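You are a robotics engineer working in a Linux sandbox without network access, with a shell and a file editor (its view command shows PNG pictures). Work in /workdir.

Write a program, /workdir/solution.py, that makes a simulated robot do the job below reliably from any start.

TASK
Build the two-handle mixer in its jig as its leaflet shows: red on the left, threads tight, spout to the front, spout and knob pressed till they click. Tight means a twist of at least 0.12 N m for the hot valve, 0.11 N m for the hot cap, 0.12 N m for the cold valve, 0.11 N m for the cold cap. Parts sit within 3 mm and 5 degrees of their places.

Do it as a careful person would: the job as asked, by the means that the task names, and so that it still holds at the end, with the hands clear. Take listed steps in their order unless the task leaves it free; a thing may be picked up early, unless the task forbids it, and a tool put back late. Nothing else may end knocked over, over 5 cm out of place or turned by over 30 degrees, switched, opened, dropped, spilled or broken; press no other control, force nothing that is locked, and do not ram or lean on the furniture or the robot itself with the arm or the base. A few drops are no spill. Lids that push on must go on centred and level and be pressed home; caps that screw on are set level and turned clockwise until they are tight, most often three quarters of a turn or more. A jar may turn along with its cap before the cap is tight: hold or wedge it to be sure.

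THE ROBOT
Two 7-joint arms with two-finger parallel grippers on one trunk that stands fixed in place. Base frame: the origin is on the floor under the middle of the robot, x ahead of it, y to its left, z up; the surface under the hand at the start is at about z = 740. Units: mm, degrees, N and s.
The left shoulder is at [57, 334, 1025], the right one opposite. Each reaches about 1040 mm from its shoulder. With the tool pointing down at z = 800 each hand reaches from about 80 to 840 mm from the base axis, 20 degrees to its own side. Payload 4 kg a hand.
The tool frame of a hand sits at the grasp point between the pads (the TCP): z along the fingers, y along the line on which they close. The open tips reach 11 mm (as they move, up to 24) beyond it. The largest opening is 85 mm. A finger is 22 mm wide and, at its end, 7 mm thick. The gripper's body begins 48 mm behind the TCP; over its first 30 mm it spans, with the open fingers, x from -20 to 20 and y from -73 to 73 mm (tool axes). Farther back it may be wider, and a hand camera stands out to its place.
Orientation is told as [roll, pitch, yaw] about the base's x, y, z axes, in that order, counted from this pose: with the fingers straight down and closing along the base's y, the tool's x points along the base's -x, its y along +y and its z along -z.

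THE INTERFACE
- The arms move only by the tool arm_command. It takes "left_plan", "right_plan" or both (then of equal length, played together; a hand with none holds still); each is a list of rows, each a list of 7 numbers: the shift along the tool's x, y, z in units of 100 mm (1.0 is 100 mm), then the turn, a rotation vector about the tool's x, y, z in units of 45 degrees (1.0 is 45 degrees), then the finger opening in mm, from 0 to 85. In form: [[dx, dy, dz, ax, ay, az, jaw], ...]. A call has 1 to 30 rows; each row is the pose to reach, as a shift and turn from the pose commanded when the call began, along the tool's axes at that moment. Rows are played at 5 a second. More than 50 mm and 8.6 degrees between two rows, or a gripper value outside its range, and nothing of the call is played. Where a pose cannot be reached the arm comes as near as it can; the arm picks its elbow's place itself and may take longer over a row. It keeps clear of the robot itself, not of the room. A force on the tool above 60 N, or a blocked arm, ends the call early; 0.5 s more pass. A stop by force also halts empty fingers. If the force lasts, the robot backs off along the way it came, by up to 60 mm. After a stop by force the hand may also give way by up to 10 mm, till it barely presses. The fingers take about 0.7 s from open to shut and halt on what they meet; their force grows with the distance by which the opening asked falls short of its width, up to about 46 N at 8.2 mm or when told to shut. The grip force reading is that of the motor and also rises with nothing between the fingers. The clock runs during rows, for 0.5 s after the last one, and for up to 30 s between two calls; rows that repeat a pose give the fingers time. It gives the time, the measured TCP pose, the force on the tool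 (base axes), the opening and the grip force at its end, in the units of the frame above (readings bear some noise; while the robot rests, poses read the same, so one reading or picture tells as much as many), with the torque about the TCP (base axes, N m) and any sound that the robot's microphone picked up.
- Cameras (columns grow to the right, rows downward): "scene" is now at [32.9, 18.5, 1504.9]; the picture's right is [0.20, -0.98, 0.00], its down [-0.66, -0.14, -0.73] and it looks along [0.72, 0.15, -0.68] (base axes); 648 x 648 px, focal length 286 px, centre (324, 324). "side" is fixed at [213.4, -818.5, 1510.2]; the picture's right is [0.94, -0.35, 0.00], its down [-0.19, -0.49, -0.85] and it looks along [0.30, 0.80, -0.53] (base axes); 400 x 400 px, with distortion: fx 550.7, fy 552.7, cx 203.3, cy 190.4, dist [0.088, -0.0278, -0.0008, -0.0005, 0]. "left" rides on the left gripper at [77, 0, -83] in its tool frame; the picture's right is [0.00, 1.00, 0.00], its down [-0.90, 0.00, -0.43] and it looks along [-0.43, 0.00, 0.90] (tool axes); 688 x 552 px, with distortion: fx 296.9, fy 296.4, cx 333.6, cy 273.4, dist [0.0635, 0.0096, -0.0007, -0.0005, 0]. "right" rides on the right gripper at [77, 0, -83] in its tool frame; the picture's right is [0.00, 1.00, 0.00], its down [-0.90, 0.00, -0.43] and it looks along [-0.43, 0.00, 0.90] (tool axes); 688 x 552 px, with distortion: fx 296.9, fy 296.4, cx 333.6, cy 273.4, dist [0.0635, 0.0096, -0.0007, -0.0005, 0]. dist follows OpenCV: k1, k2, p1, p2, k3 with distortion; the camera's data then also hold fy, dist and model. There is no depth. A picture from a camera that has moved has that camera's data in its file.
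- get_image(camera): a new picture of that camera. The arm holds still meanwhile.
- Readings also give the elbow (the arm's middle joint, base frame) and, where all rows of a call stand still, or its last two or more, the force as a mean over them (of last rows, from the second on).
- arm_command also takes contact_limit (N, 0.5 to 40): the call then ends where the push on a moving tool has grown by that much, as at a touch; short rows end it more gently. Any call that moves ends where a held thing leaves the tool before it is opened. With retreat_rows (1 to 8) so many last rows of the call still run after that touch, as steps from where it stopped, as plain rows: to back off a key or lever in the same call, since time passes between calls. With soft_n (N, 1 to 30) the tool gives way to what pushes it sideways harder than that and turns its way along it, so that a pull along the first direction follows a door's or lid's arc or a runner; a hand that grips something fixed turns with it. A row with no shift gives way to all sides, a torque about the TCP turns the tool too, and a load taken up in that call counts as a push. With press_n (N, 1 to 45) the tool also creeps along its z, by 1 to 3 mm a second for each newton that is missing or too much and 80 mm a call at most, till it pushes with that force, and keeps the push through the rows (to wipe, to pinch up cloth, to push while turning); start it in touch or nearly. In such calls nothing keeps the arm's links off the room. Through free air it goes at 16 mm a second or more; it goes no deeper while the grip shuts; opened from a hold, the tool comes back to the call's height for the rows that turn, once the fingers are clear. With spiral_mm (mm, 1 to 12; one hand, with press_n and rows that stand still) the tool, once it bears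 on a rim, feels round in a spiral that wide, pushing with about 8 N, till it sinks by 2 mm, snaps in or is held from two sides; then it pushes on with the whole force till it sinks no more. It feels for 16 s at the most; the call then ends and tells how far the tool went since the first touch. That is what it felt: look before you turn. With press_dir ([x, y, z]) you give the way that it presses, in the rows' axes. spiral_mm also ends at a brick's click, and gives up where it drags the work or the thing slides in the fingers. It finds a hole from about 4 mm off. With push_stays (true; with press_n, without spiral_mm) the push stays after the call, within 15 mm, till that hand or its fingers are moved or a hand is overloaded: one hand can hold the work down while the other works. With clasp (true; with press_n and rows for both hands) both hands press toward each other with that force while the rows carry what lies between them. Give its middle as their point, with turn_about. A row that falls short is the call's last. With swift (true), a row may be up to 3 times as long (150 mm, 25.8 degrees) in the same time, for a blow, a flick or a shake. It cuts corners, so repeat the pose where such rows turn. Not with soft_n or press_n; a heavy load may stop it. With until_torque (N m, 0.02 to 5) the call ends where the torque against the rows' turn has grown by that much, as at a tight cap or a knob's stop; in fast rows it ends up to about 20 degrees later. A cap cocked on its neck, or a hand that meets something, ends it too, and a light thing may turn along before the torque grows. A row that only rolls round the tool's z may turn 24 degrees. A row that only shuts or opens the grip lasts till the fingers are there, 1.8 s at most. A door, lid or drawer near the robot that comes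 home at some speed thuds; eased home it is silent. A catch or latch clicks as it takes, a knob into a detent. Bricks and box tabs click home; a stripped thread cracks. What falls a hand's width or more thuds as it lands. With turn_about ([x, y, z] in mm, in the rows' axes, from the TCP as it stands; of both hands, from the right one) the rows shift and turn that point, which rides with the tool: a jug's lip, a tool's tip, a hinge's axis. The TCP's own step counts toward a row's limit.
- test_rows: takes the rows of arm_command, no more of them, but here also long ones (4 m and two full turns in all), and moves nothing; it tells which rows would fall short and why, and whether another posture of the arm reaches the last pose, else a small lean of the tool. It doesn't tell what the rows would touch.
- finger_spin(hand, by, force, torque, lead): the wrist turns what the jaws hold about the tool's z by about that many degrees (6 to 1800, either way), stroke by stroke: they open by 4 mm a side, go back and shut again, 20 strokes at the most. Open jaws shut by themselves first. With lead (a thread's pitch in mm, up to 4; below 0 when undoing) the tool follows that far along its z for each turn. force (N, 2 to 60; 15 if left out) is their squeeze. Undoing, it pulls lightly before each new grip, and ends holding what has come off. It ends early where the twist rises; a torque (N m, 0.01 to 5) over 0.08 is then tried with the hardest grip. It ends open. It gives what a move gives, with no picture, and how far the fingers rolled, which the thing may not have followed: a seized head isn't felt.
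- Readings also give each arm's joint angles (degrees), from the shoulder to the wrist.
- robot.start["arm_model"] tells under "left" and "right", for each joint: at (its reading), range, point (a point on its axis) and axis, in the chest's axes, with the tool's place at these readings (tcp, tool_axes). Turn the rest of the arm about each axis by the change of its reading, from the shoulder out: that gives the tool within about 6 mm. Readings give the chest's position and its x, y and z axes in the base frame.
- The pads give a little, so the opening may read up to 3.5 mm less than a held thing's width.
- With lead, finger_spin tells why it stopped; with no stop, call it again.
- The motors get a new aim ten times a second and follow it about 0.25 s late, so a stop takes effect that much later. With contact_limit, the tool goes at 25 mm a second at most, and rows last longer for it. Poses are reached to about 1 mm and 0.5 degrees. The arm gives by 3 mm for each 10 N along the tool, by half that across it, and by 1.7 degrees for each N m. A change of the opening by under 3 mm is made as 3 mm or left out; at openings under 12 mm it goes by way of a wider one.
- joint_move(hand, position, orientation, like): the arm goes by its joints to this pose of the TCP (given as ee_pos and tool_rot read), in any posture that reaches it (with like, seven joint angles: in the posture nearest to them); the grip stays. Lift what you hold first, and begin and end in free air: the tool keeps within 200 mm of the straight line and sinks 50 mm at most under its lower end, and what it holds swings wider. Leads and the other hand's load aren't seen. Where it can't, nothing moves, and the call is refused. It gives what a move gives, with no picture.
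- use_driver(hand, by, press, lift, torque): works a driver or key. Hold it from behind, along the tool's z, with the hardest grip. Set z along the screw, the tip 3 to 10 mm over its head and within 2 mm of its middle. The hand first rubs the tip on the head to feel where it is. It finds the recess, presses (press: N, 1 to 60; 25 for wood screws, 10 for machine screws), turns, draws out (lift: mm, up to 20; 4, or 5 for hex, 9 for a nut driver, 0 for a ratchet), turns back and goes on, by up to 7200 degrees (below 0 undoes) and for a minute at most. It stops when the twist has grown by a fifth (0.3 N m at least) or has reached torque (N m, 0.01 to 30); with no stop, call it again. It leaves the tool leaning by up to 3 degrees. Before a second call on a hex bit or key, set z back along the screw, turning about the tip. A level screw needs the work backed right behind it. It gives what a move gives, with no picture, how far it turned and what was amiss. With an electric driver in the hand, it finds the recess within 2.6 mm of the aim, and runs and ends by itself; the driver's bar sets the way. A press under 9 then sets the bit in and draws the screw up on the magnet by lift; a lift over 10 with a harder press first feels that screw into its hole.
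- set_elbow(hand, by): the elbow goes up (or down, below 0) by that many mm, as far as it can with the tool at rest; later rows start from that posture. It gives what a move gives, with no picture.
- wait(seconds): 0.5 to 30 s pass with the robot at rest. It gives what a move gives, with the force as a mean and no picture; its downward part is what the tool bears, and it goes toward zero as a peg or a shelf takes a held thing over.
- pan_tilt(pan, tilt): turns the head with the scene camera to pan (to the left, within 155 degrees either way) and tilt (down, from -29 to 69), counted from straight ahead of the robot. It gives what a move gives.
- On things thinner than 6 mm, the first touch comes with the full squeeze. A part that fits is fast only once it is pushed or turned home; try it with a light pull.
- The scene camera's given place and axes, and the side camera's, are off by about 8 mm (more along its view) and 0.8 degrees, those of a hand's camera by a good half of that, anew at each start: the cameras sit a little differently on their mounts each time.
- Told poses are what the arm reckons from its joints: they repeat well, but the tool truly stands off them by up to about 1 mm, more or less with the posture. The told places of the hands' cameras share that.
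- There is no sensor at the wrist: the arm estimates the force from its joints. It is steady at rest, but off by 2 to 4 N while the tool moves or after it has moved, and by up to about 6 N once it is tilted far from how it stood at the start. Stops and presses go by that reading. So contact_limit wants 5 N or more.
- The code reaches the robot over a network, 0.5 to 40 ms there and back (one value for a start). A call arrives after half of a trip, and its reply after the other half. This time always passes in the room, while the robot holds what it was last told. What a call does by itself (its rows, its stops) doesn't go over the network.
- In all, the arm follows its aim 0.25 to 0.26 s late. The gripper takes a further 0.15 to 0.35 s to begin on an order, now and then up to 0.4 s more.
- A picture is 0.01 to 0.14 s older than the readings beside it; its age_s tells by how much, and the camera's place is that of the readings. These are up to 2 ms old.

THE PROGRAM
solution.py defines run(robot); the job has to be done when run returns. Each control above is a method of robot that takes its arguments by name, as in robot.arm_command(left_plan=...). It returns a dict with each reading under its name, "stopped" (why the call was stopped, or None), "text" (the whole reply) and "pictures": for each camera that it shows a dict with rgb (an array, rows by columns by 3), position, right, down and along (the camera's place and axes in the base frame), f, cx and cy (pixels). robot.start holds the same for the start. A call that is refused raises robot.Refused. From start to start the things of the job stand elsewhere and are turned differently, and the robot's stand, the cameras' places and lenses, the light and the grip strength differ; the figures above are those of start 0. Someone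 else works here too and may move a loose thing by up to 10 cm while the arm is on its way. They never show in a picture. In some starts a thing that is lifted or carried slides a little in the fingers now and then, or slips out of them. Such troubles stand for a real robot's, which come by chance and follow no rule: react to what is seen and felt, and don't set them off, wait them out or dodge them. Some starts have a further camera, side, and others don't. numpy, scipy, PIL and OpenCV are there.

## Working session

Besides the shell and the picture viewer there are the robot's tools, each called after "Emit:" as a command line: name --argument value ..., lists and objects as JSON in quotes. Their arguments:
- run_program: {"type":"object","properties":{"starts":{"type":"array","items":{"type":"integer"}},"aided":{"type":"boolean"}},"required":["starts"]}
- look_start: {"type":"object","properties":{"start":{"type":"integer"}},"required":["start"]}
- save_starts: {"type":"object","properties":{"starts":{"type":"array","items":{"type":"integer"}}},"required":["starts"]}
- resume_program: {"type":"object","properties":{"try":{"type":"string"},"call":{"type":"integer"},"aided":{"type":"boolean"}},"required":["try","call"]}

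Start 0 reads:
time_s: 0.0
left_ee_pos: [463.5, 283.4, 1091.0]
left_tool_rot: [0.0, 0.0, 0.0]
left_ft_force: [0.0, 0.0, 0.0]
left_torque: [0.0, 0.0, 0.0]
left_finger_gap: 85.1
left_grip_force: 0.0
left_joint angles: [-38.0, 26.2, -70.1, 81.9, 24.5, 88.7, 149.4]
left_elbow: [196.0, 449.0, 1405.1]
right_ee_pos: [431.7, -158.1, 1066.2]
right_tool_rot: [0.0, 0.0, 0.0]
right_ft_force: [0.0, 0.0, 0.0]
right_torque: [0.0, 0.0, 0.0]
right_finger_gap: 85.1
right_grip_force: 0.1
right_joint angles: [-7.2, 18.9, -44.4, 85.6, 13.3, 80.9, 142.2]
right_elbow: [190.0, -353.8, 1424.1]
chest position: [-0.1, 0.1, 1024.7]
chest axes: [[1.0, 0.0004, 0.0], [-0.0004, 1.0, 0.0], [0.0, 0.0, 1.0]]
head pan, tilt: [11.7, 42.8]
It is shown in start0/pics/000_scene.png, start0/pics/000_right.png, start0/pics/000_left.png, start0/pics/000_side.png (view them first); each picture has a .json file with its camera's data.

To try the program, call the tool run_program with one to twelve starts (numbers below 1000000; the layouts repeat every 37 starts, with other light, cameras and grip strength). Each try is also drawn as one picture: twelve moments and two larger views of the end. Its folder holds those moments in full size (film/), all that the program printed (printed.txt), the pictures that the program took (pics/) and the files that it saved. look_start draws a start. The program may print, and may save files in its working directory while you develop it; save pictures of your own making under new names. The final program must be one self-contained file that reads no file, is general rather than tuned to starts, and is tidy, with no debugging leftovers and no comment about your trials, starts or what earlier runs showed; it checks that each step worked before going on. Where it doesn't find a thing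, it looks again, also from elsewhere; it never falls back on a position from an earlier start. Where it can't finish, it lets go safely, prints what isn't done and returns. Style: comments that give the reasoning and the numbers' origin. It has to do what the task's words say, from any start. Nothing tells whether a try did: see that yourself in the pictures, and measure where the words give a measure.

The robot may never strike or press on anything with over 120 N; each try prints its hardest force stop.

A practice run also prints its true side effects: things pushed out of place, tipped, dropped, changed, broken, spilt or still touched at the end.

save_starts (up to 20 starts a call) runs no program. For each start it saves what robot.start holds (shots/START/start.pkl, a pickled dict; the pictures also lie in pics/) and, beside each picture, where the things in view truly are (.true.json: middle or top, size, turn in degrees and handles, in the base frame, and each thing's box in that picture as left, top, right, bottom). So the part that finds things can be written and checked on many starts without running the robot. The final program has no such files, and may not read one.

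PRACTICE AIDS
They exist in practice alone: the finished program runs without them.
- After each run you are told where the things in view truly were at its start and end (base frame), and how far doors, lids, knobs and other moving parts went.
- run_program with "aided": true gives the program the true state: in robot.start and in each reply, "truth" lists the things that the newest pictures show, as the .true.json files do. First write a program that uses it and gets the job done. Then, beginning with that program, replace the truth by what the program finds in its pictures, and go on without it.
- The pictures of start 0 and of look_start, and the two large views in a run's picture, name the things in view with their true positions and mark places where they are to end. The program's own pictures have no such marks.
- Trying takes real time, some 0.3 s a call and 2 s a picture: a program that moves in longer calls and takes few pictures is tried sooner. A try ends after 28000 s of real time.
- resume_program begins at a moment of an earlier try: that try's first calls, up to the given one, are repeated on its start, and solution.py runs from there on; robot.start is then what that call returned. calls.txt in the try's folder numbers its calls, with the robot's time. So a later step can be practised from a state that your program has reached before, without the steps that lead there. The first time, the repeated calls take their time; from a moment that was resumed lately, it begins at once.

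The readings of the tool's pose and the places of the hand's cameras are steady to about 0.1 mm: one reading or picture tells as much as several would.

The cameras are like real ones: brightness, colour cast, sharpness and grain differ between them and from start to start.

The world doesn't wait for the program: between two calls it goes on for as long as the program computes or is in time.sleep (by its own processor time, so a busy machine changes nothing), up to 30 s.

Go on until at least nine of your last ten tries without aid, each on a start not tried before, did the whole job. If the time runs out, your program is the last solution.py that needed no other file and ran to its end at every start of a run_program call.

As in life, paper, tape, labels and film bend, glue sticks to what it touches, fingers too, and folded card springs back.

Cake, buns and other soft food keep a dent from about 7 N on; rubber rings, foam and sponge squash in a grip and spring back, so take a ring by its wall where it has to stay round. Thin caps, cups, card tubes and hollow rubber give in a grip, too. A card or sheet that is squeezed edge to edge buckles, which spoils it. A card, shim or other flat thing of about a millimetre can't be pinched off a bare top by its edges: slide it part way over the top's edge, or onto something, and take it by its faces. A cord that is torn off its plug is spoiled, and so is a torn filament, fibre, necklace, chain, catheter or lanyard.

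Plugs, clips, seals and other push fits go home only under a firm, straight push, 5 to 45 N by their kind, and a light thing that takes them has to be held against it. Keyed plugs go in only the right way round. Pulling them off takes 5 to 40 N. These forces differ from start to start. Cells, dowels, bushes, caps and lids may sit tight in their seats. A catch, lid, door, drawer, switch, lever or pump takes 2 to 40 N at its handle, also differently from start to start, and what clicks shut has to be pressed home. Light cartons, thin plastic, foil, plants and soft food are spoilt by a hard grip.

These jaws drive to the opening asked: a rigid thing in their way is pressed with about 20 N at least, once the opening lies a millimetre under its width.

```bash
cd /workdir; ls -laR . | head -50; cat start0/pics/*.json; nproc; free -g
```

```text
.:
total 16
drwxr-xr-x  4 agent agent 4096 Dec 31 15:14 .
drwxr-xr-x 22 root  root  4096 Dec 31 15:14 ..
drwxr-xr-x  2 agent agent 4096 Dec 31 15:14 pics
drwxr-xr-x  3 agent agent 4096 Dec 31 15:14 start0

./pics:
total 8
drwxr-xr-x 2 agent agent 4096 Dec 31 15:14 .
drwxr-xr-x 4 agent agent 4096 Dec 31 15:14 ..

./start0:
total 12
drwxr-xr-x 3 agent agent 4096 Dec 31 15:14 .
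drwxr-xr-x 4 agent agent 4096 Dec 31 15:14 ..
drwxr-xr-x 2 agent agent 4096 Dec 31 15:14 pics

./start0/pics:
total 1680
drwxr-xr-x 2 agent agent   4096 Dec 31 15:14 .
drwxr-xr-x 3 agent agent   4096 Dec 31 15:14 ..
-rw-r--r-- 1 agent agent    270 Jan  1  1970 000_left.json
-rw-r--r-- 1 agent agent 509372 Jan  1  1970 000_left.png
-rw-r--r-- 1 agent agent    272 Jan  1  1970 000_right.json
-rw-r--r-- 1 agent agent 403875 Jan  1  1970 000_right.png
-rw-r--r-- 1 agent agent    192 Jan  1  1970 000_scene.json
-rw-r--r-- 1 agent agent 561903 Jan  1  1970 000_scene.png
-rw-r--r-- 1 agent agent    274 Jan  1  1970 000_side.json
-rw-r--r-- 1 agent agent 209115 Jan  1  1970 000_side.png
{"position": [387.0, 283.6, 1173.7], "right": [-0.0, 1.0, 0.0003], "down": [0.9021, -0.0002, 0.4315], "along": [0.4315, 0.0002, -0.9021], "f": 296.9, "cx": 333.6, "cy": 273.4, "fy": 296.4, "dist": [0.0635, 0.0096, -0.0007, -0.0005, 0], "model": "radial", "age_s": 0.106}{"position": [354.6, -158.0, 1148.6], "right": [-0.0004, 1.0, 0.0005], "down": [0.9023, 0.0001, 0.4312], "along": [0.4312, 0.0006, -0.9023], "f": 296.9, "cx": 333.6, "cy": 273.4, "fy": 296.4, "dist": [0.0635, 0.0096, -0.0007, -0.0005, 0], "model": "radial", "age_s": 0.12}{"position": [32.9, 18.5, 1504.9], "right": [0.2032, -0.9791, 0.0], "down": [-0.6648, -0.138, -0.7342], "along": [0.7189, 0.1492, -0.679], "f": 285.9, "cx": 324.0, "cy": 324.0, "age_s": 0.118}{"position": [213.4, -818.5, 1510.2], "right": [0.936, -0.3521, 0.0], "down": [-0.1856, -0.4933, -0.8498], "along": [0.2992, 0.7954, -0.5271], "f": 550.7, "cx": 203.3, "cy": 190.4, "fy": 552.7, "dist": [0.088, -0.0278, -0.0008, -0.0005, 0], "model": "radial", "age_s": 0.11}2
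               total        used        free      shared  buff/cache   available
Mem:               3           0           3           0           0           3
Swap:              0           0           0
```

View /workdir/start0/pics/000_scene.png

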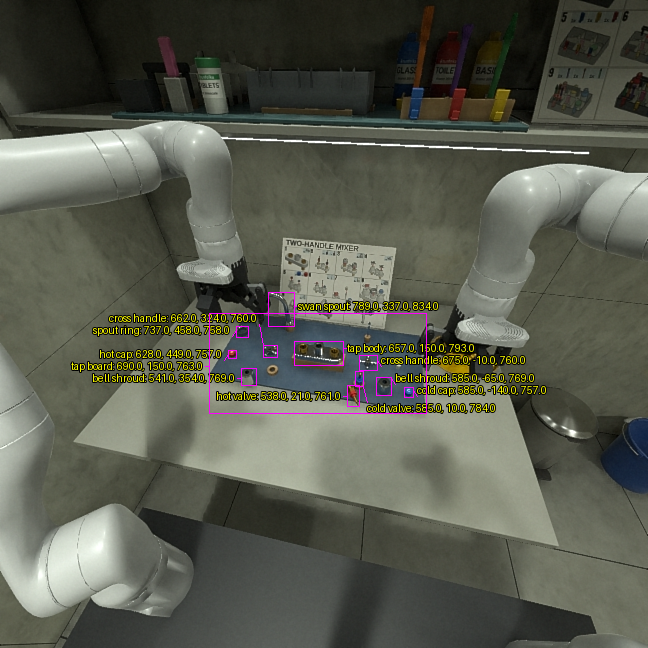

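View /workdir/start0/pics/000_right.png

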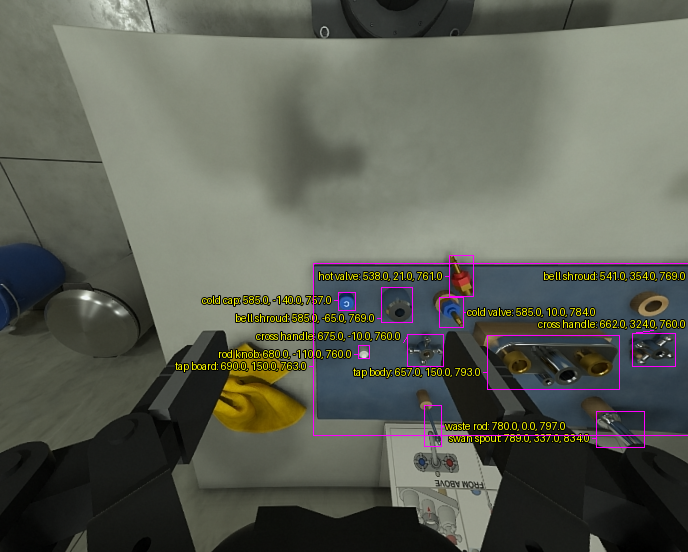

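View /workdir/start0/pics/000_left.png

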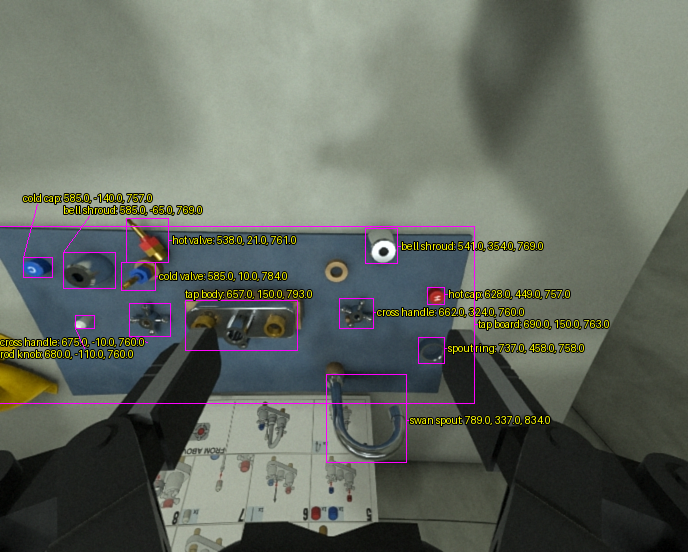

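View /workdir/start0/pics/000_side.png

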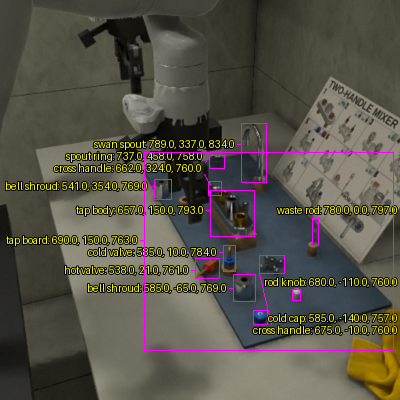

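Emit:
save_starts --starts '[0,1,2,3,4,5,6,7,8,9,10,11,12,13,14,15,16,17,18,19]'

```text
shots/0: start.pkl, pics/000_scene.true.json, pics/000_right.true.json, pics/000_left.true.json, pics/000_side.true.json
shots/1: start.pkl, pics/000_scene.true.json, pics/000_right.true.json, pics/000_left.true.json, pics/000_side.true.json
shots/2: start.pkl, pics/000_scene.true.json, pics/000_right.true.json, pics/000_left.true.json, pics/000_side.true.json
shots/3: start.pkl, pics/000_scene.true.json, pics/000_right.true.json, pics/000_left.true.json, pics/000_side.true.json
shots/4: start.pkl, pics/000_scene.true.json, pics/000_right.true.json, pics/000_left.true.json, pics/000_side.true.json
shots/5: start.pkl, pics/000_scene.true.json, pics/000_right.true.json, pics/000_left.true.json, pics/000_side.true.json
shots/6: start.pkl, pics/000_scene.true.json, pics/000_right.true.json, pics/000_left.true.json, pics/000_side.true.json
shots/7: start.pkl, pics/000_scene.true.json, pics/000_right.true.json, pics/000_left.true.json, pics/000_side.true.json
shots/8: start.pkl, pics/000_scene.true.json, pics/000_right.true.json, pics/000_left.true.json, pics/000_side.true.json
shots/9: start.pkl, pics/000_scene.true.json, pics/000_right.true.json, pics/000_left.true.json, pics/000_side.true.json
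shots/10: start.pkl, pics/000_scene.true.json, pics/000_right.true.json, pics/000_left.true.json, pics/000_side.true.json
shots/11: start.pkl, pics/000_scene.true.json, pics/000_right.true.json, pics/000_left.true.json, pics/000_side.true.json
shots/12: start.pkl, pics/000_scene.true.json, pics/000_right.true.json, pics/000_left.true.json, pics/000_side.true.json
shots/13: start.pkl, pics/000_scene.true.json, pics/000_right.true.json, pics/000_left.true.json, pics/000_side.true.json
shots/14: start.pkl, pics/000_scene.true.json, pics/000_right.true.json, pics/000_left.true.json, pics/000_side.true.json
shots/15: start.pkl, pics/000_scene.true.json, pics/000_right.true.json, pics/000_left.true.json, pics/000_side.true.json
shots/16: start.pkl, pics/000_scene.true.json, pics/000_right.true.json, pics/000_left.true.json, pics/000_side.true.json
shots/17: start.pkl, pics/000_scene.true.json, pics/000_right.true.json, pics/000_left.true.json, pics/000_side.true.json
shots/18: start.pkl, pics/000_scene.true.json, pics/000_right.true.json, pics/000_left.true.json, pics/000_side.true.json
shots/19: start.pkl, pics/000_scene.true.json, pics/000_right.true.json, pics/000_left.true.json, pics/000_side.true.json
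```

```bash
cd /workdir; ls shots/0 shots/0/pics; cat shots/0/pics/000_left.true.json; echo; python3 -c "
import pickle
d=pickle.load(open('shots/0/start.pkl','rb'))
for k,v in d.items():
    if k=='pictures':
        for c,p in v.items(): print(c,{a:(b if a!='rgb' else b.shape) for a,b in p.items()})
    else: print(k,repr(v))
"; python3 --version; pip list 2>/dev/null
```

```text
shots/0:
pics
start.pkl

shots/0/pics:
000_left.json
000_left.png
000_left.true.json
000_right.json
000_right.png
000_right.true.json
000_scene.json
000_scene.png
000_scene.true.json
000_side.json
000_side.png
000_side.true.json
{"time_s": 0.0, "things": [{"name": "bell shroud", "centre": [541.0, 354.0, 769.0], "size": [43.0, 43.0, 38.0], "yaw": 29.0, "tilt": 0, "foot_top_z": [750.0, 788.0], "box": [365, 228, 397, 263]}, {"name": "cross handle", "centre": [662.0, 324.0, 760.0], "size": [58.0, 58.0, 20.0], "yaw": -21.0, "tilt": 0, "foot_top_z": [750.0, 770.0], "box": [339, 298, 373, 328]}, {"name": "bell shroud", "centre": [585.0, -65.0, 769.0], "size": [43.0, 43.0, 38.0], "yaw": -90.0, "tilt": 0, "foot_top_z": [750.0, 788.0], "box": [63, 252, 115, 288]}, {"name": "cross handle", "centre": [675.0, -10.0, 760.0], "size": [58.0, 58.0, 20.0], "yaw": -90.0, "tilt": 0, "foot_top_z": [750.0, 770.0], "box": [129, 303, 170, 336]}, {"name": "spout ring", "centre": [737.0, 458.0, 758.0], "size": [42.0, 42.0, 16.0], "yaw": 95.0, "tilt": 0, "foot_top_z": [750.0, 766.0], "box": [418, 337, 444, 363]}, {"name": "waste rod", "centre": [780.0, 0.0, 797.0], "size": [10.0, 10.0, 95.0], "yaw": -90.0, "tilt": 0, "foot_top_z": [750.0, 845.0]}, {"name": "hot valve", "centre": [538.0, 21.0, 761.0], "size": [22.0, 25.0, 67.0], "yaw": -121.0, "tilt": 90, "foot_top_z": [750.0, 772.0], "box": [126, 218, 168, 262]}, {"name":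 "hot cap", "centre": [628.0, 449.0, 757.0], "size": [24.0, 24.0, 15.0], "yaw": -171.0, "tilt": 0, "foot_top_z": [750.0, 765.0], "box": [427, 287, 444, 304]}, {"name": "cold valve", "centre": [585.0, 10.0, 784.0], "size": [22.0, 25.0, 67.0], "yaw": -90.0, "tilt": 0, "foot_top_z": [751.0, 818.0], "box": [121, 262, 155, 290]}, {"name": "cold cap", "centre": [585.0, -140.0, 757.0], "size": [24.0, 24.0, 15.0], "yaw": -90.0, "tilt": 0, "foot_top_z": [750.0, 765.0], "box": [23, 257, 52, 277]}, {"name": "swan spout", "centre": [789.0, 337.0, 834.0], "size": [32.0, 117.0, 167.0], "yaw": -179.0, "tilt": 3, "foot_top_z": [747.0, 920.0], "box": [326, 374, 406, 462]}, {"name": "rod knob", "centre": [680.0, -110.0, 760.0], "size": [15.0, 15.0, 20.0], "yaw": -90.0, "tilt": 0, "foot_top_z": [750.0, 770.0], "box": [75, 315, 94, 328]}, {"name": "tap body", "centre": [657.0, 150.0, 793.0], "size": [160.0, 70.0, 85.0], "yaw": -90.0, "tilt": 0, "foot_top_z": [751.0, 836.0], "box": [185, 300, 297, 350]}, {"name": "tap board", "centre": [690.0, 150.0, 763.0], "size": [680.0, 320.0, 46.0], "yaw": -90.0, "tilt": 0, "foot_top_z": [740.0, 786.0], "box": [-20, 226, 474, 403]}]}
stopped None
text 'time_s: 0.0\nleft_ee_pos: [463.5, 283.4, 1091.0]\nleft_tool_rot: [0.0, 0.0, 0.0]\nleft_ft_force: [0.0, 0.0, 0.0]\nleft_torque: [0.0, 0.0, 0.0]\nleft_finger_gap: 85.1\nleft_grip_force: 0.0\nleft_joint angles: [-38.0, 26.2, -70.1, 81.9, 24.5, 88.7, 149.4]\nleft_elbow: [196.0, 449.0, 1405.1]\nright_ee_pos: [431.7, -158.1, 1066.2]\nright_tool_rot: [0.0, 0.0, 0.0]\nright_ft_force: [0.0, 0.0, 0.0]\nright_torque: [0.0, 0.0, 0.0]\nright_finger_gap: 85.1\nright_grip_force: 0.1\nright_joint angles: [-7.2, 18.9, -44.4, 85.6, 13.3, 80.9, 142.2]\nright_elbow: [190.0, -353.8, 1424.1]\nchest position: [-0.1, 0.1, 1024.7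]\nchest axes: [[1.0, 0.0004, 0.0], [-0.0004, 1.0, 0.0], [0.0, 0.0, 1.0]]\nhead pan, tilt: [11.7, 42.8]'
time_s 0.0
left_ee_pos [463.5, 283.4, 1091.0]
left_tool_rot [0.0, 0.0, 0.0]
left_ft_force [0.0, 0.0, 0.0]
left_torque [0.0, 0.0, 0.0]
left_finger_gap 85.1
left_grip_force 0.0
left_joint angles [-38.0, 26.2, -70.1, 81.9, 24.5, 88.7, 149.4]
left_elbow [196.0, 449.0, 1405.1]
right_ee_pos [431.7, -158.1, 1066.2]
right_tool_rot [0.0, 0.0, 0.0]
right_ft_force [0.0, 0.0, 0.0]
right_torque [0.0, 0.0, 0.0]
right_finger_gap 85.1
right_grip_force 0.1
right_joint angles [-7.2, 18.9, -44.4, 85.6, 13.3, 80.9, 142.2]
right_elbow [190.0, -353.8, 1424.1]
chest position [-0.1, 0.1, 1024.7]
chest axes [[1.0, 0.0004, 0.0], [-0.0004, 1.0, 0.0], [0.0, 0.0, 1.0]]
head pan, tilt [11.7, 42.8]
scene {'position': array([  32.9,   18.5, 1504.9]), 'right': array([ 0.2032, -0.9791,  0.    ]), 'down': array([-0.6648, -0.138 , -0.7342]), 'along': array([ 0.7189,  0.1492, -0.679 ]), 'f': 285.9, 'cx': 324.0, 'cy': 324.0, 'age_s': 0.118, 'rgb': (648, 648, 3)}
right {'position': array([ 354.6, -158. , 1148.6]), 'right': array([-4.e-04,  1.e+00,  5.e-04]), 'down': array([9.023e-01, 1.000e-04, 4.312e-01]), 'along': array([ 4.312e-01,  6.000e-04, -9.023e-01]), 'f': 296.9, 'cx': 333.6, 'cy': 273.4, 'fy': 296.4, 'dist': array([ 0.0635,  0.0096, -0.0007, -0.0005,  0.    ]), 'model': 'radial', 'age_s': 0.12, 'rgb': (552, 688, 3)}
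left {'position': array([ 387. ,  283.6, 1173.7]), 'right': array([-0.e+00,  1.e+00,  3.e-04]), 'down': array([ 9.021e-01, -2.000e-04,  4.315e-01]), 'along': array([ 4.315e-01,  2.000e-04, -9.021e-01]), 'f': 296.9, 'cx': 333.6, 'cy': 273.4, 'fy': 296.4, 'dist': array([ 0.0635,  0.0096, -0.0007, -0.0005,  0.    ]), 'model': 'radial', 'age_s': 0.106, 'rgb': (552, 688, 3)}
side {'position': array([ 213.4, -818.5, 1510.2]), 'right': array([ 0.936 , -0.3521,  0.    ]), 'down': array([-0.1856, -0.4933, -0.8498]), 'along': array([ 0.2992,  0.7954, -0.5271]), 'f': 550.7, 'cx': 203.3, 'cy': 190.4, 'fy': 552.7, 'dist': array([ 0.088 , -0.0278, -0.0008, -0.0005,  0.    ]), 'model': 'radial', 'age_s': 0.11, 'rgb': (400, 400, 3)}
arm_model {'left': {'at': [-38.03, 26.21, -70.15, 81.95, 24.54, 88.67, 149.38], 'range': [[-175.0, 175.0], [-126.0, 126.0], [-175.0, 175.0], [2.0, 145.0], [-175.0, 175.0], [-117.0, 117.0], [-175.0, 175.0]], 'point': [[60.0, 330.0, -128.4], [56.7, 334.2, 0.0], [126.0, 396.5, 188.7], [196.3, 448.7, 380.1], [372.6, 337.5, 378.0], [463.6, 283.4, 375.6], [463.6, 283.2, 208.1]], 'axis': [[0.0, 0.0, -1.0], [-0.6161, 0.7877, 0.0], [0.348, 0.2721, 0.8971], [0.4555, 0.7874, -0.4155], [0.8601, -0.5096, -0.0229], [0.5097, 0.8603, -0.0002], [0.0001, -0.0003, -1.0]], 'slides': [False, False, False, False, False, False, False], 'tcp': [463.6, 283.1, 66.1], 'tool_axes': [[-1.0, 0.0005, -0.0001], [0.0005, 1.0, -0.0003], [0.0001, -0.0003, -1.0]]}, 'right': {'at': [-7.23, 18.93, -44.45, 85.65, 13.29, 80.87, 142.22], 'range': [[-175.0, 175.0], [-126.0, 126.0], [-175.0, 175.0], [2.0, 145.0], [-175.0, 175.0], [-117.0, 117.0], [-175.0, 175.0]], 'point': [[60.0, -330.0, -128.4], [59.3, -335.3, 0.0], [126.2, -350.3, 199.0], [190.3, -353.8, 399.4], [349.4, -222.7, 367.7], [431.9, -158.5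, 350.9], [431.7, -158.4, 183.4]], 'axis': [[0.0, 0.0, 1.0], [0.1259, 0.992, 0.0], [-0.3219, 0.0409, -0.9459], [-0.5672, 0.7916, 0.2272], [-0.7803, -0.6048, 0.1592], [-0.6126, 0.7904, 0.0003], [0.0006, 0.0, 1.0]], 'slides': [False, False, False, False, False, False, False], 'tcp': [431.6, -158.4, 41.4], 'tool_axes': [[-1.0, 0.0, 0.0006], [0.0, 1.0, 0.0], [-0.0006, 0.0, -1.0]]}}
Python 3.13.15
```

Emit:
save_starts --starts '[20,21,22,23,24,25,26,27,28,29,30,31,32,33,34,35,36]'

```text
shots/20: start.pkl, pics/000_scene.true.json, pics/000_right.true.json, pics/000_left.true.json, pics/000_side.true.json
shots/21: start.pkl, pics/000_scene.true.json, pics/000_right.true.json, pics/000_left.true.json, pics/000_side.true.json
shots/22: start.pkl, pics/000_scene.true.json, pics/000_right.true.json, pics/000_left.true.json, pics/000_side.true.json
shots/23: start.pkl, pics/000_scene.true.json, pics/000_right.true.json, pics/000_left.true.json, pics/000_side.true.json
shots/24: start.pkl, pics/000_scene.true.json, pics/000_right.true.json, pics/000_left.true.json, pics/000_side.true.json
shots/25: start.pkl, pics/000_scene.true.json, pics/000_right.true.json, pics/000_left.true.json, pics/000_side.true.json
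shots/26: start.pkl, pics/000_scene.true.json, pics/000_right.true.json, pics/000_left.true.json, pics/000_side.true.json
shots/27: start.pkl, pics/000_scene.true.json, pics/000_right.true.json, pics/000_left.true.json, pics/000_side.true.json
shots/28: start.pkl, pics/000_scene.true.json, pics/000_right.true.json, pics/000_left.true.json, pics/000_side.true.json
shots/29: start.pkl, pics/000_scene.true.json, pics/000_right.true.json, pics/000_left.true.json, pics/000_side.true.json
shots/30: start.pkl, pics/000_scene.true.json, pics/000_right.true.json, pics/000_left.true.json, pics/000_side.true.json
shots/31: start.pkl, pics/000_scene.true.json, pics/000_right.true.json, pics/000_left.true.json, pics/000_side.true.json
shots/32: start.pkl, pics/000_scene.true.json, pics/000_right.true.json, pics/000_left.true.json, pics/000_side.true.json
shots/33: start.pkl, pics/000_scene.true.json, pics/000_right.true.json, pics/000_left.true.json, pics/000_side.true.json
shots/34: start.pkl, pics/000_scene.true.json, pics/000_right.true.json, pics/000_left.true.json, pics/000_side.true.json
shots/35: start.pkl, pics/000_scene.true.json, pics/000_right.true.json, pics/000_left.true.json, pics/000_side.true.json
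shots/36: start.pkl, pics/000_scene.true.json, pics/000_right.true.json, pics/000_left.true.json, pics/000_side.true.json
```

```bash
cd /workdir; python3 -c "
import numpy, scipy, cv2, PIL; print(numpy.__version__, scipy.__version__, cv2.__version__, PIL.__version__)
import importlib
for m in ['matplotlib','torch','sklearn','numba','skimage']:
    try: importlib.import_module(m); print(m,'ok')
    except Exception as e: print(m,'no')
"; which gcc g++ cc clang
cat > tools_truth.py <<'E'
import json,glob
def truth(s):
    out=[]
    for c in ['scene','left','right','side']:
        try: d=json.load(open(f'/workdir/shots/{s}/pics/000_{c}.true.json'))
        except: continue
        for t in d['things']:
            if not any(o['name']==t['name'] and o['centre']==t['centre'] for o in out): out.append(t)
    return sorted(out,key=lambda t:t['name'])
E
python3 -c "
from tools_truth import *
import pickle
for s in range(37):
    d=pickle.load(open(f'shots/{s}/start.pkl','rb'))
    print('==',s,d['left_ee_pos'],d['right_ee_pos'],d['chest position'],list(d['pictures']))
    if s<6:
      for t in truth(s): print('  ',t['name'],t['centre'],t['size'],t['yaw'],t['tilt'],t['foot_top_z'])
"
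```

```text
2.3.5 1.16.1 4.12.0 12.3.0
matplotlib no
torch no
sklearn no
numba no
skimage no
== 0 [463.5, 283.4, 1091.0] [431.7, -158.1, 1066.2] [-0.1, 0.1, 1024.7] ['scene', 'right', 'left', 'side']
   bell shroud [541.0, 354.0, 769.0] [43.0, 43.0, 38.0] 29.0 0 [750.0, 788.0]
   bell shroud [585.0, -65.0, 769.0] [43.0, 43.0, 38.0] -90.0 0 [750.0, 788.0]
   cold cap [585.0, -140.0, 757.0] [24.0, 24.0, 15.0] -90.0 0 [750.0, 765.0]
   cold valve [585.0, 10.0, 784.0] [22.0, 25.0, 67.0] -90.0 0 [751.0, 818.0]
   cross handle [662.0, 324.0, 760.0] [58.0, 58.0, 20.0] -21.0 0 [750.0, 770.0]
   cross handle [675.0, -10.0, 760.0] [58.0, 58.0, 20.0] -90.0 0 [750.0, 770.0]
   hot cap [628.0, 449.0, 757.0] [24.0, 24.0, 15.0] -171.0 0 [750.0, 765.0]
   hot valve [538.0, 21.0, 761.0] [22.0, 25.0, 67.0] -121.0 90 [750.0, 772.0]
   rod knob [680.0, -110.0, 760.0] [15.0, 15.0, 20.0] -90.0 0 [750.0, 770.0]
   spout ring [737.0, 458.0, 758.0] [42.0, 42.0, 16.0] 95.0 0 [750.0, 766.0]
   swan spout [789.0, 337.0, 834.0] [32.0, 117.0, 167.0] -179.0 3 [747.0, 920.0]
   tap board [690.0, 150.0, 763.0] [680.0, 320.0, 46.0] -90.0 0 [740.0, 786.0]
   tap body [657.0, 150.0, 793.0] [160.0, 70.0, 85.0] -90.0 0 [751.0, 836.0]
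   waste rod [780.0, 0.0, 797.0] [10.0, 10.0, 95.0] -90.0 0 [750.0, 845.0]
== 1 [444.3, 117.3, 1089.6] [472.0, -268.5, 1088.1] [-0.0, -0.1, 1024.8] ['scene', 'right', 'left', 'side']
   bell shroud [554.0, 229.0, 769.0] [43.0, 43.0, 38.0] 16.0 0 [750.0, 788.0]
   bell shroud [585.0, -215.0, 769.0] [43.0, 43.0, 38.0] -90.0 0 [750.0, 788.0]
   cold cap [585.0, -290.0, 757.0] [24.0, 24.0, 15.0] -90.0 0 [750.0, 765.0]
   cold valve [585.0, -140.0, 784.0] [22.0, 25.0, 67.0] -90.0 0 [751.0, 818.0]
   cross handle [675.0, 160.0, 760.0] [58.0, 58.0, 20.0] -90.0 0 [750.0, 770.0]
   cross handle [675.0, -160.0, 760.0] [58.0, 58.0, 20.0] -90.0 0 [750.0, 770.0]
   hot cap [611.0, 386.0, 747.0] [24.0, 24.0, 15.0] -16.0 0 [740.0, 755.0]
   hot valve [539.0, -130.0, 761.0] [22.0, 25.0, 67.0] -122.0 90 [750.0, 772.0]
   rod knob [680.0, -260.0, 760.0] [15.0, 15.0, 20.0] -90.0 0 [750.0, 770.0]
   spout ring [714.0, 344.0, 757.0] [42.0, 42.0, 16.0] 137.0 28 [736.0, 778.0]
   swan spout [790.0, 187.0, 834.0] [32.0, 117.0, 167.0] -179.0 3 [747.0, 920.0]
   tap board [690.0, 0.0, 763.0] [680.0, 320.0, 46.0] -90.0 0 [740.0, 786.0]
   tap body [657.0, 0.0, 793.0] [160.0, 70.0, 85.0] -90.0 0 [751.0, 836.0]
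   waste rod [780.0, -150.0, 797.0] [10.0, 10.0, 95.0] -90.0 0 [750.0, 845.0]
== 2 [394.3, 236.8, 1115.1] [454.3, -69.2, 1042.7] [-0.2, -0.2, 1024.9] ['scene', 'right', 'left', 'side']
   bell shroud [488.0, 412.0, 769.0] [43.0, 43.0, 38.0] 48.0 0 [750.0, 788.0]
   bell shroud [535.0, -65.0, 769.0] [43.0, 43.0, 38.0] -90.0 0 [750.0, 788.0]
   cold cap [535.0, -140.0, 757.0] [24.0, 24.0, 15.0] -90.0 0 [750.0, 765.0]
   cold valve [535.0, 10.0, 784.0] [22.0, 25.0, 67.0] -90.0 0 [751.0, 818.0]
   cross handle [625.0, 310.0, 760.0] [58.0, 58.0, 20.0] -90.0 0 [750.0, 770.0]
   cross handle [630.0, 4.0, 760.0] [58.0, 58.0, 20.0] 39.0 0 [750.0, 770.0]
   hot cap [579.0, 520.0, 747.0] [24.0, 24.0, 15.0] 49.0 0 [740.0, 755.0]
   hot valve [533.0, 203.0, 761.0] [22.0, 25.0, 67.0] 32.0 90 [750.0, 772.0]
   rod knob [630.0, -110.0, 760.0] [15.0, 15.0, 20.0] -90.0 0 [750.0, 770.0]
   spout ring [628.0, 458.0, 758.0] [42.0, 42.0, 16.0] -167.0 0 [750.0, 766.0]
   swan spout [740.0, 337.0, 834.0] [32.0, 117.0, 167.0] -179.0 3 [747.0, 920.0]
   tap board [640.0, 150.0, 763.0] [680.0, 320.0, 46.0] -90.0 0 [740.0, 786.0]
   tap body [607.0, 150.0, 793.0] [160.0, 70.0, 85.0] -90.0 0 [751.0, 836.0]
   waste rod [730.0, 0.0, 797.0] [10.0, 10.0, 95.0] -90.0 0 [750.0, 845.0]
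== 3 [471.5, 270.4, 1069.7] [501.9, -208.3, 1043.1] [0.0, -0.1, 1024.8] ['scene', 'right', 'left', 'side']
   bell shroud [519.0, 283.0, 766.0] [43.0, 43.0, 38.0] 97.0 24 [739.0, 794.0]
   bell shroud [585.0, -165.0, 769.0] [43.0, 43.0, 38.0] -90.0 0 [750.0, 788.0]
   cold cap [585.0, -240.0, 757.0] [24.0, 24.0, 15.0] -90.0 0 [750.0, 765.0]
   cold valve [585.0, -90.0, 784.0] [22.0, 25.0, 67.0] -90.0 0 [751.0, 818.0]
   cross handle [663.0, 174.0, 760.0] [58.0, 58.0, 20.0] 1.0 0 [750.0, 770.0]
   cross handle [691.0, -77.0, 760.0] [58.0, 58.0, 20.0] -175.0 0 [750.0, 770.0]
   hot cap [615.0, 370.0, 757.0] [24.0, 24.0, 15.0] 77.0 0 [750.0, 765.0]
   hot valve [544.0, 65.0, 761.0] [22.0, 25.0, 67.0] -43.0 90 [750.0, 772.0]which: no gcc in (/usr/local/sbin:/usr/local/bin:/usr/sbin:/usr/bin:/sbin:/bin)
which: no g++ in (/usr/local/sbin:/usr/local/bin:/usr/sbin:/usr/bin:/sbin:/bin)
which: no cc in (/usr/local/sbin:/usr/local/bin:/usr/sbin:/usr/bin:/sbin:/bin)
which: no clang in (/usr/local/sbin:/usr/local/bin:/usr/sbin:/usr/bin:/sbin:/bin)
Traceback (most recent call last):
  File "<string>", line 8, in <module>
    for t in truth(s): print('  ',t['name'],t['centre'],t['size'],t['yaw'],t['tilt'],t['foot_top_z'])
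                                                        ~^^^^^^^^
KeyError: 'size'
```

```bash
cd /workdir; python3 -c "
from tools_truth import *
import pickle
for s in range(37):
    d=pickle.load(open(f'shots/{s}/start.pkl','rb'))
    T=truth(s)
    b=[t for t in T if t['name']=='tap board'][0]
    print('==',s,b['centre'],b['yaw'],list(d['pictures']))
    o=[]
    for t in T:
        if 'size' not in t: o.append(str(t)); continue
        if t['name']=='tap board': continue
        c=t['centre']
        o.append('%s(%d,%d,%d y%d t%d)'%(t['name'].replace('bell ','').replace('cross ','').replace('swan ','').replace('waste ','').replace('rod k','k').replace('spout r','r').replace('tap ',''),c[0]-b['centre'][0],c[1]-b['centre'][1],c[2],t['yaw'],t['tilt']))
    print('  ',' '.join(o))
"
```

```text
== 0 [690.0, 150.0, 763.0] -90.0 ['scene', 'right', 'left', 'side']
   shroud(-149,204,769 y29 t0) shroud(-105,-215,769 y-90 t0) cold cap(-105,-290,757 y-90 t0) cold valve(-105,-140,784 y-90 t0) handle(-28,174,760 y-21 t0) handle(-15,-160,760 y-90 t0) hot cap(-62,299,757 y-171 t0) hot valve(-152,-129,761 y-121 t90) knob(-10,-260,760 y-90 t0) ring(47,308,758 y95 t0) spout(99,187,834 y-179 t3) body(-33,0,793 y-90 t0) rod(90,-150,797 y-90 t0)
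== 1 [690.0, 0.0, 763.0] -90.0 ['scene', 'right', 'left', 'side']
   shroud(-136,229,769 y16 t0) shroud(-105,-215,769 y-90 t0) cold cap(-105,-290,757 y-90 t0) cold valve(-105,-140,784 y-90 t0) handle(-15,160,760 y-90 t0) handle(-15,-160,760 y-90 t0) hot cap(-79,386,747 y-16 t0) hot valve(-151,-130,761 y-122 t90) knob(-10,-260,760 y-90 t0) ring(24,344,757 y137 t28) spout(100,187,834 y-179 t3) body(-33,0,793 y-90 t0) rod(90,-150,797 y-90 t0)
== 2 [640.0, 150.0, 763.0] -90.0 ['scene', 'right', 'left', 'side']
   shroud(-152,262,769 y48 t0) shroud(-105,-215,769 y-90 t0) cold cap(-105,-290,757 y-90 t0) cold valve(-105,-140,784 y-90 t0) handle(-15,160,760 y-90 t0) handle(-10,-146,760 y39 t0) hot cap(-61,370,747 y49 t0) hot valve(-107,53,761 y32 t90) knob(-10,-260,760 y-90 t0) ring(-12,308,758 y-167 t0) spout(100,187,834 y-179 t3) body(-33,0,793 y-90 t0) rod(90,-150,797 y-90 t0)
== 3 [690.0, 50.0, 763.0] -90.0 ['scene', 'right', 'left', 'side']
   shroud(-171,233,766 y97 t24) shroud(-105,-215,769 y-90 t0) cold cap(-105,-290,757 y-90 t0) cold valve(-105,-140,784 y-90 t0) handle(-27,124,760 y1 t0) handle(1,-127,760 y-175 t0) hot cap(-75,320,757 y77 t0) hot valve(-146,15,761 y-43 t90) {'name': 'microfibre cloth', 'centre': [759.0, -432.0, 760.0], 'corners': [[672.0, -401.0, 751.0], [756.0, -531.0, 771.0], [857.0, -393.0, 771.0], [818.0, -310.0, 757.0]], 'top_z': 796.0, 'own_corners': [[732.0, -333.0, 743.0], [739.0, -472.0, 742.0], [727.0, -526.0, 767.0], [850.0, -321.0, 742.0]], 'lies_open': 0.31, 'box': [409, 329, 480, 370]} knob(-10,-260,760 y-90 t0) ring(64,291,758 y-1 t0) spout(100,187,834 y-179 t3) body(-33,0,793 y-90 t0) rod(90,-150,797 y-90 t0)Traceback (most recent call last):
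  File "<string>", line 7, in <module>
    b=[t for t in T if t['name']=='tap board'][0]
      ~~~~~~~~~~~~~~~~~~~~~~~~~~~~~~~~~~~~~~~~^^^
IndexError: list index out of range
```

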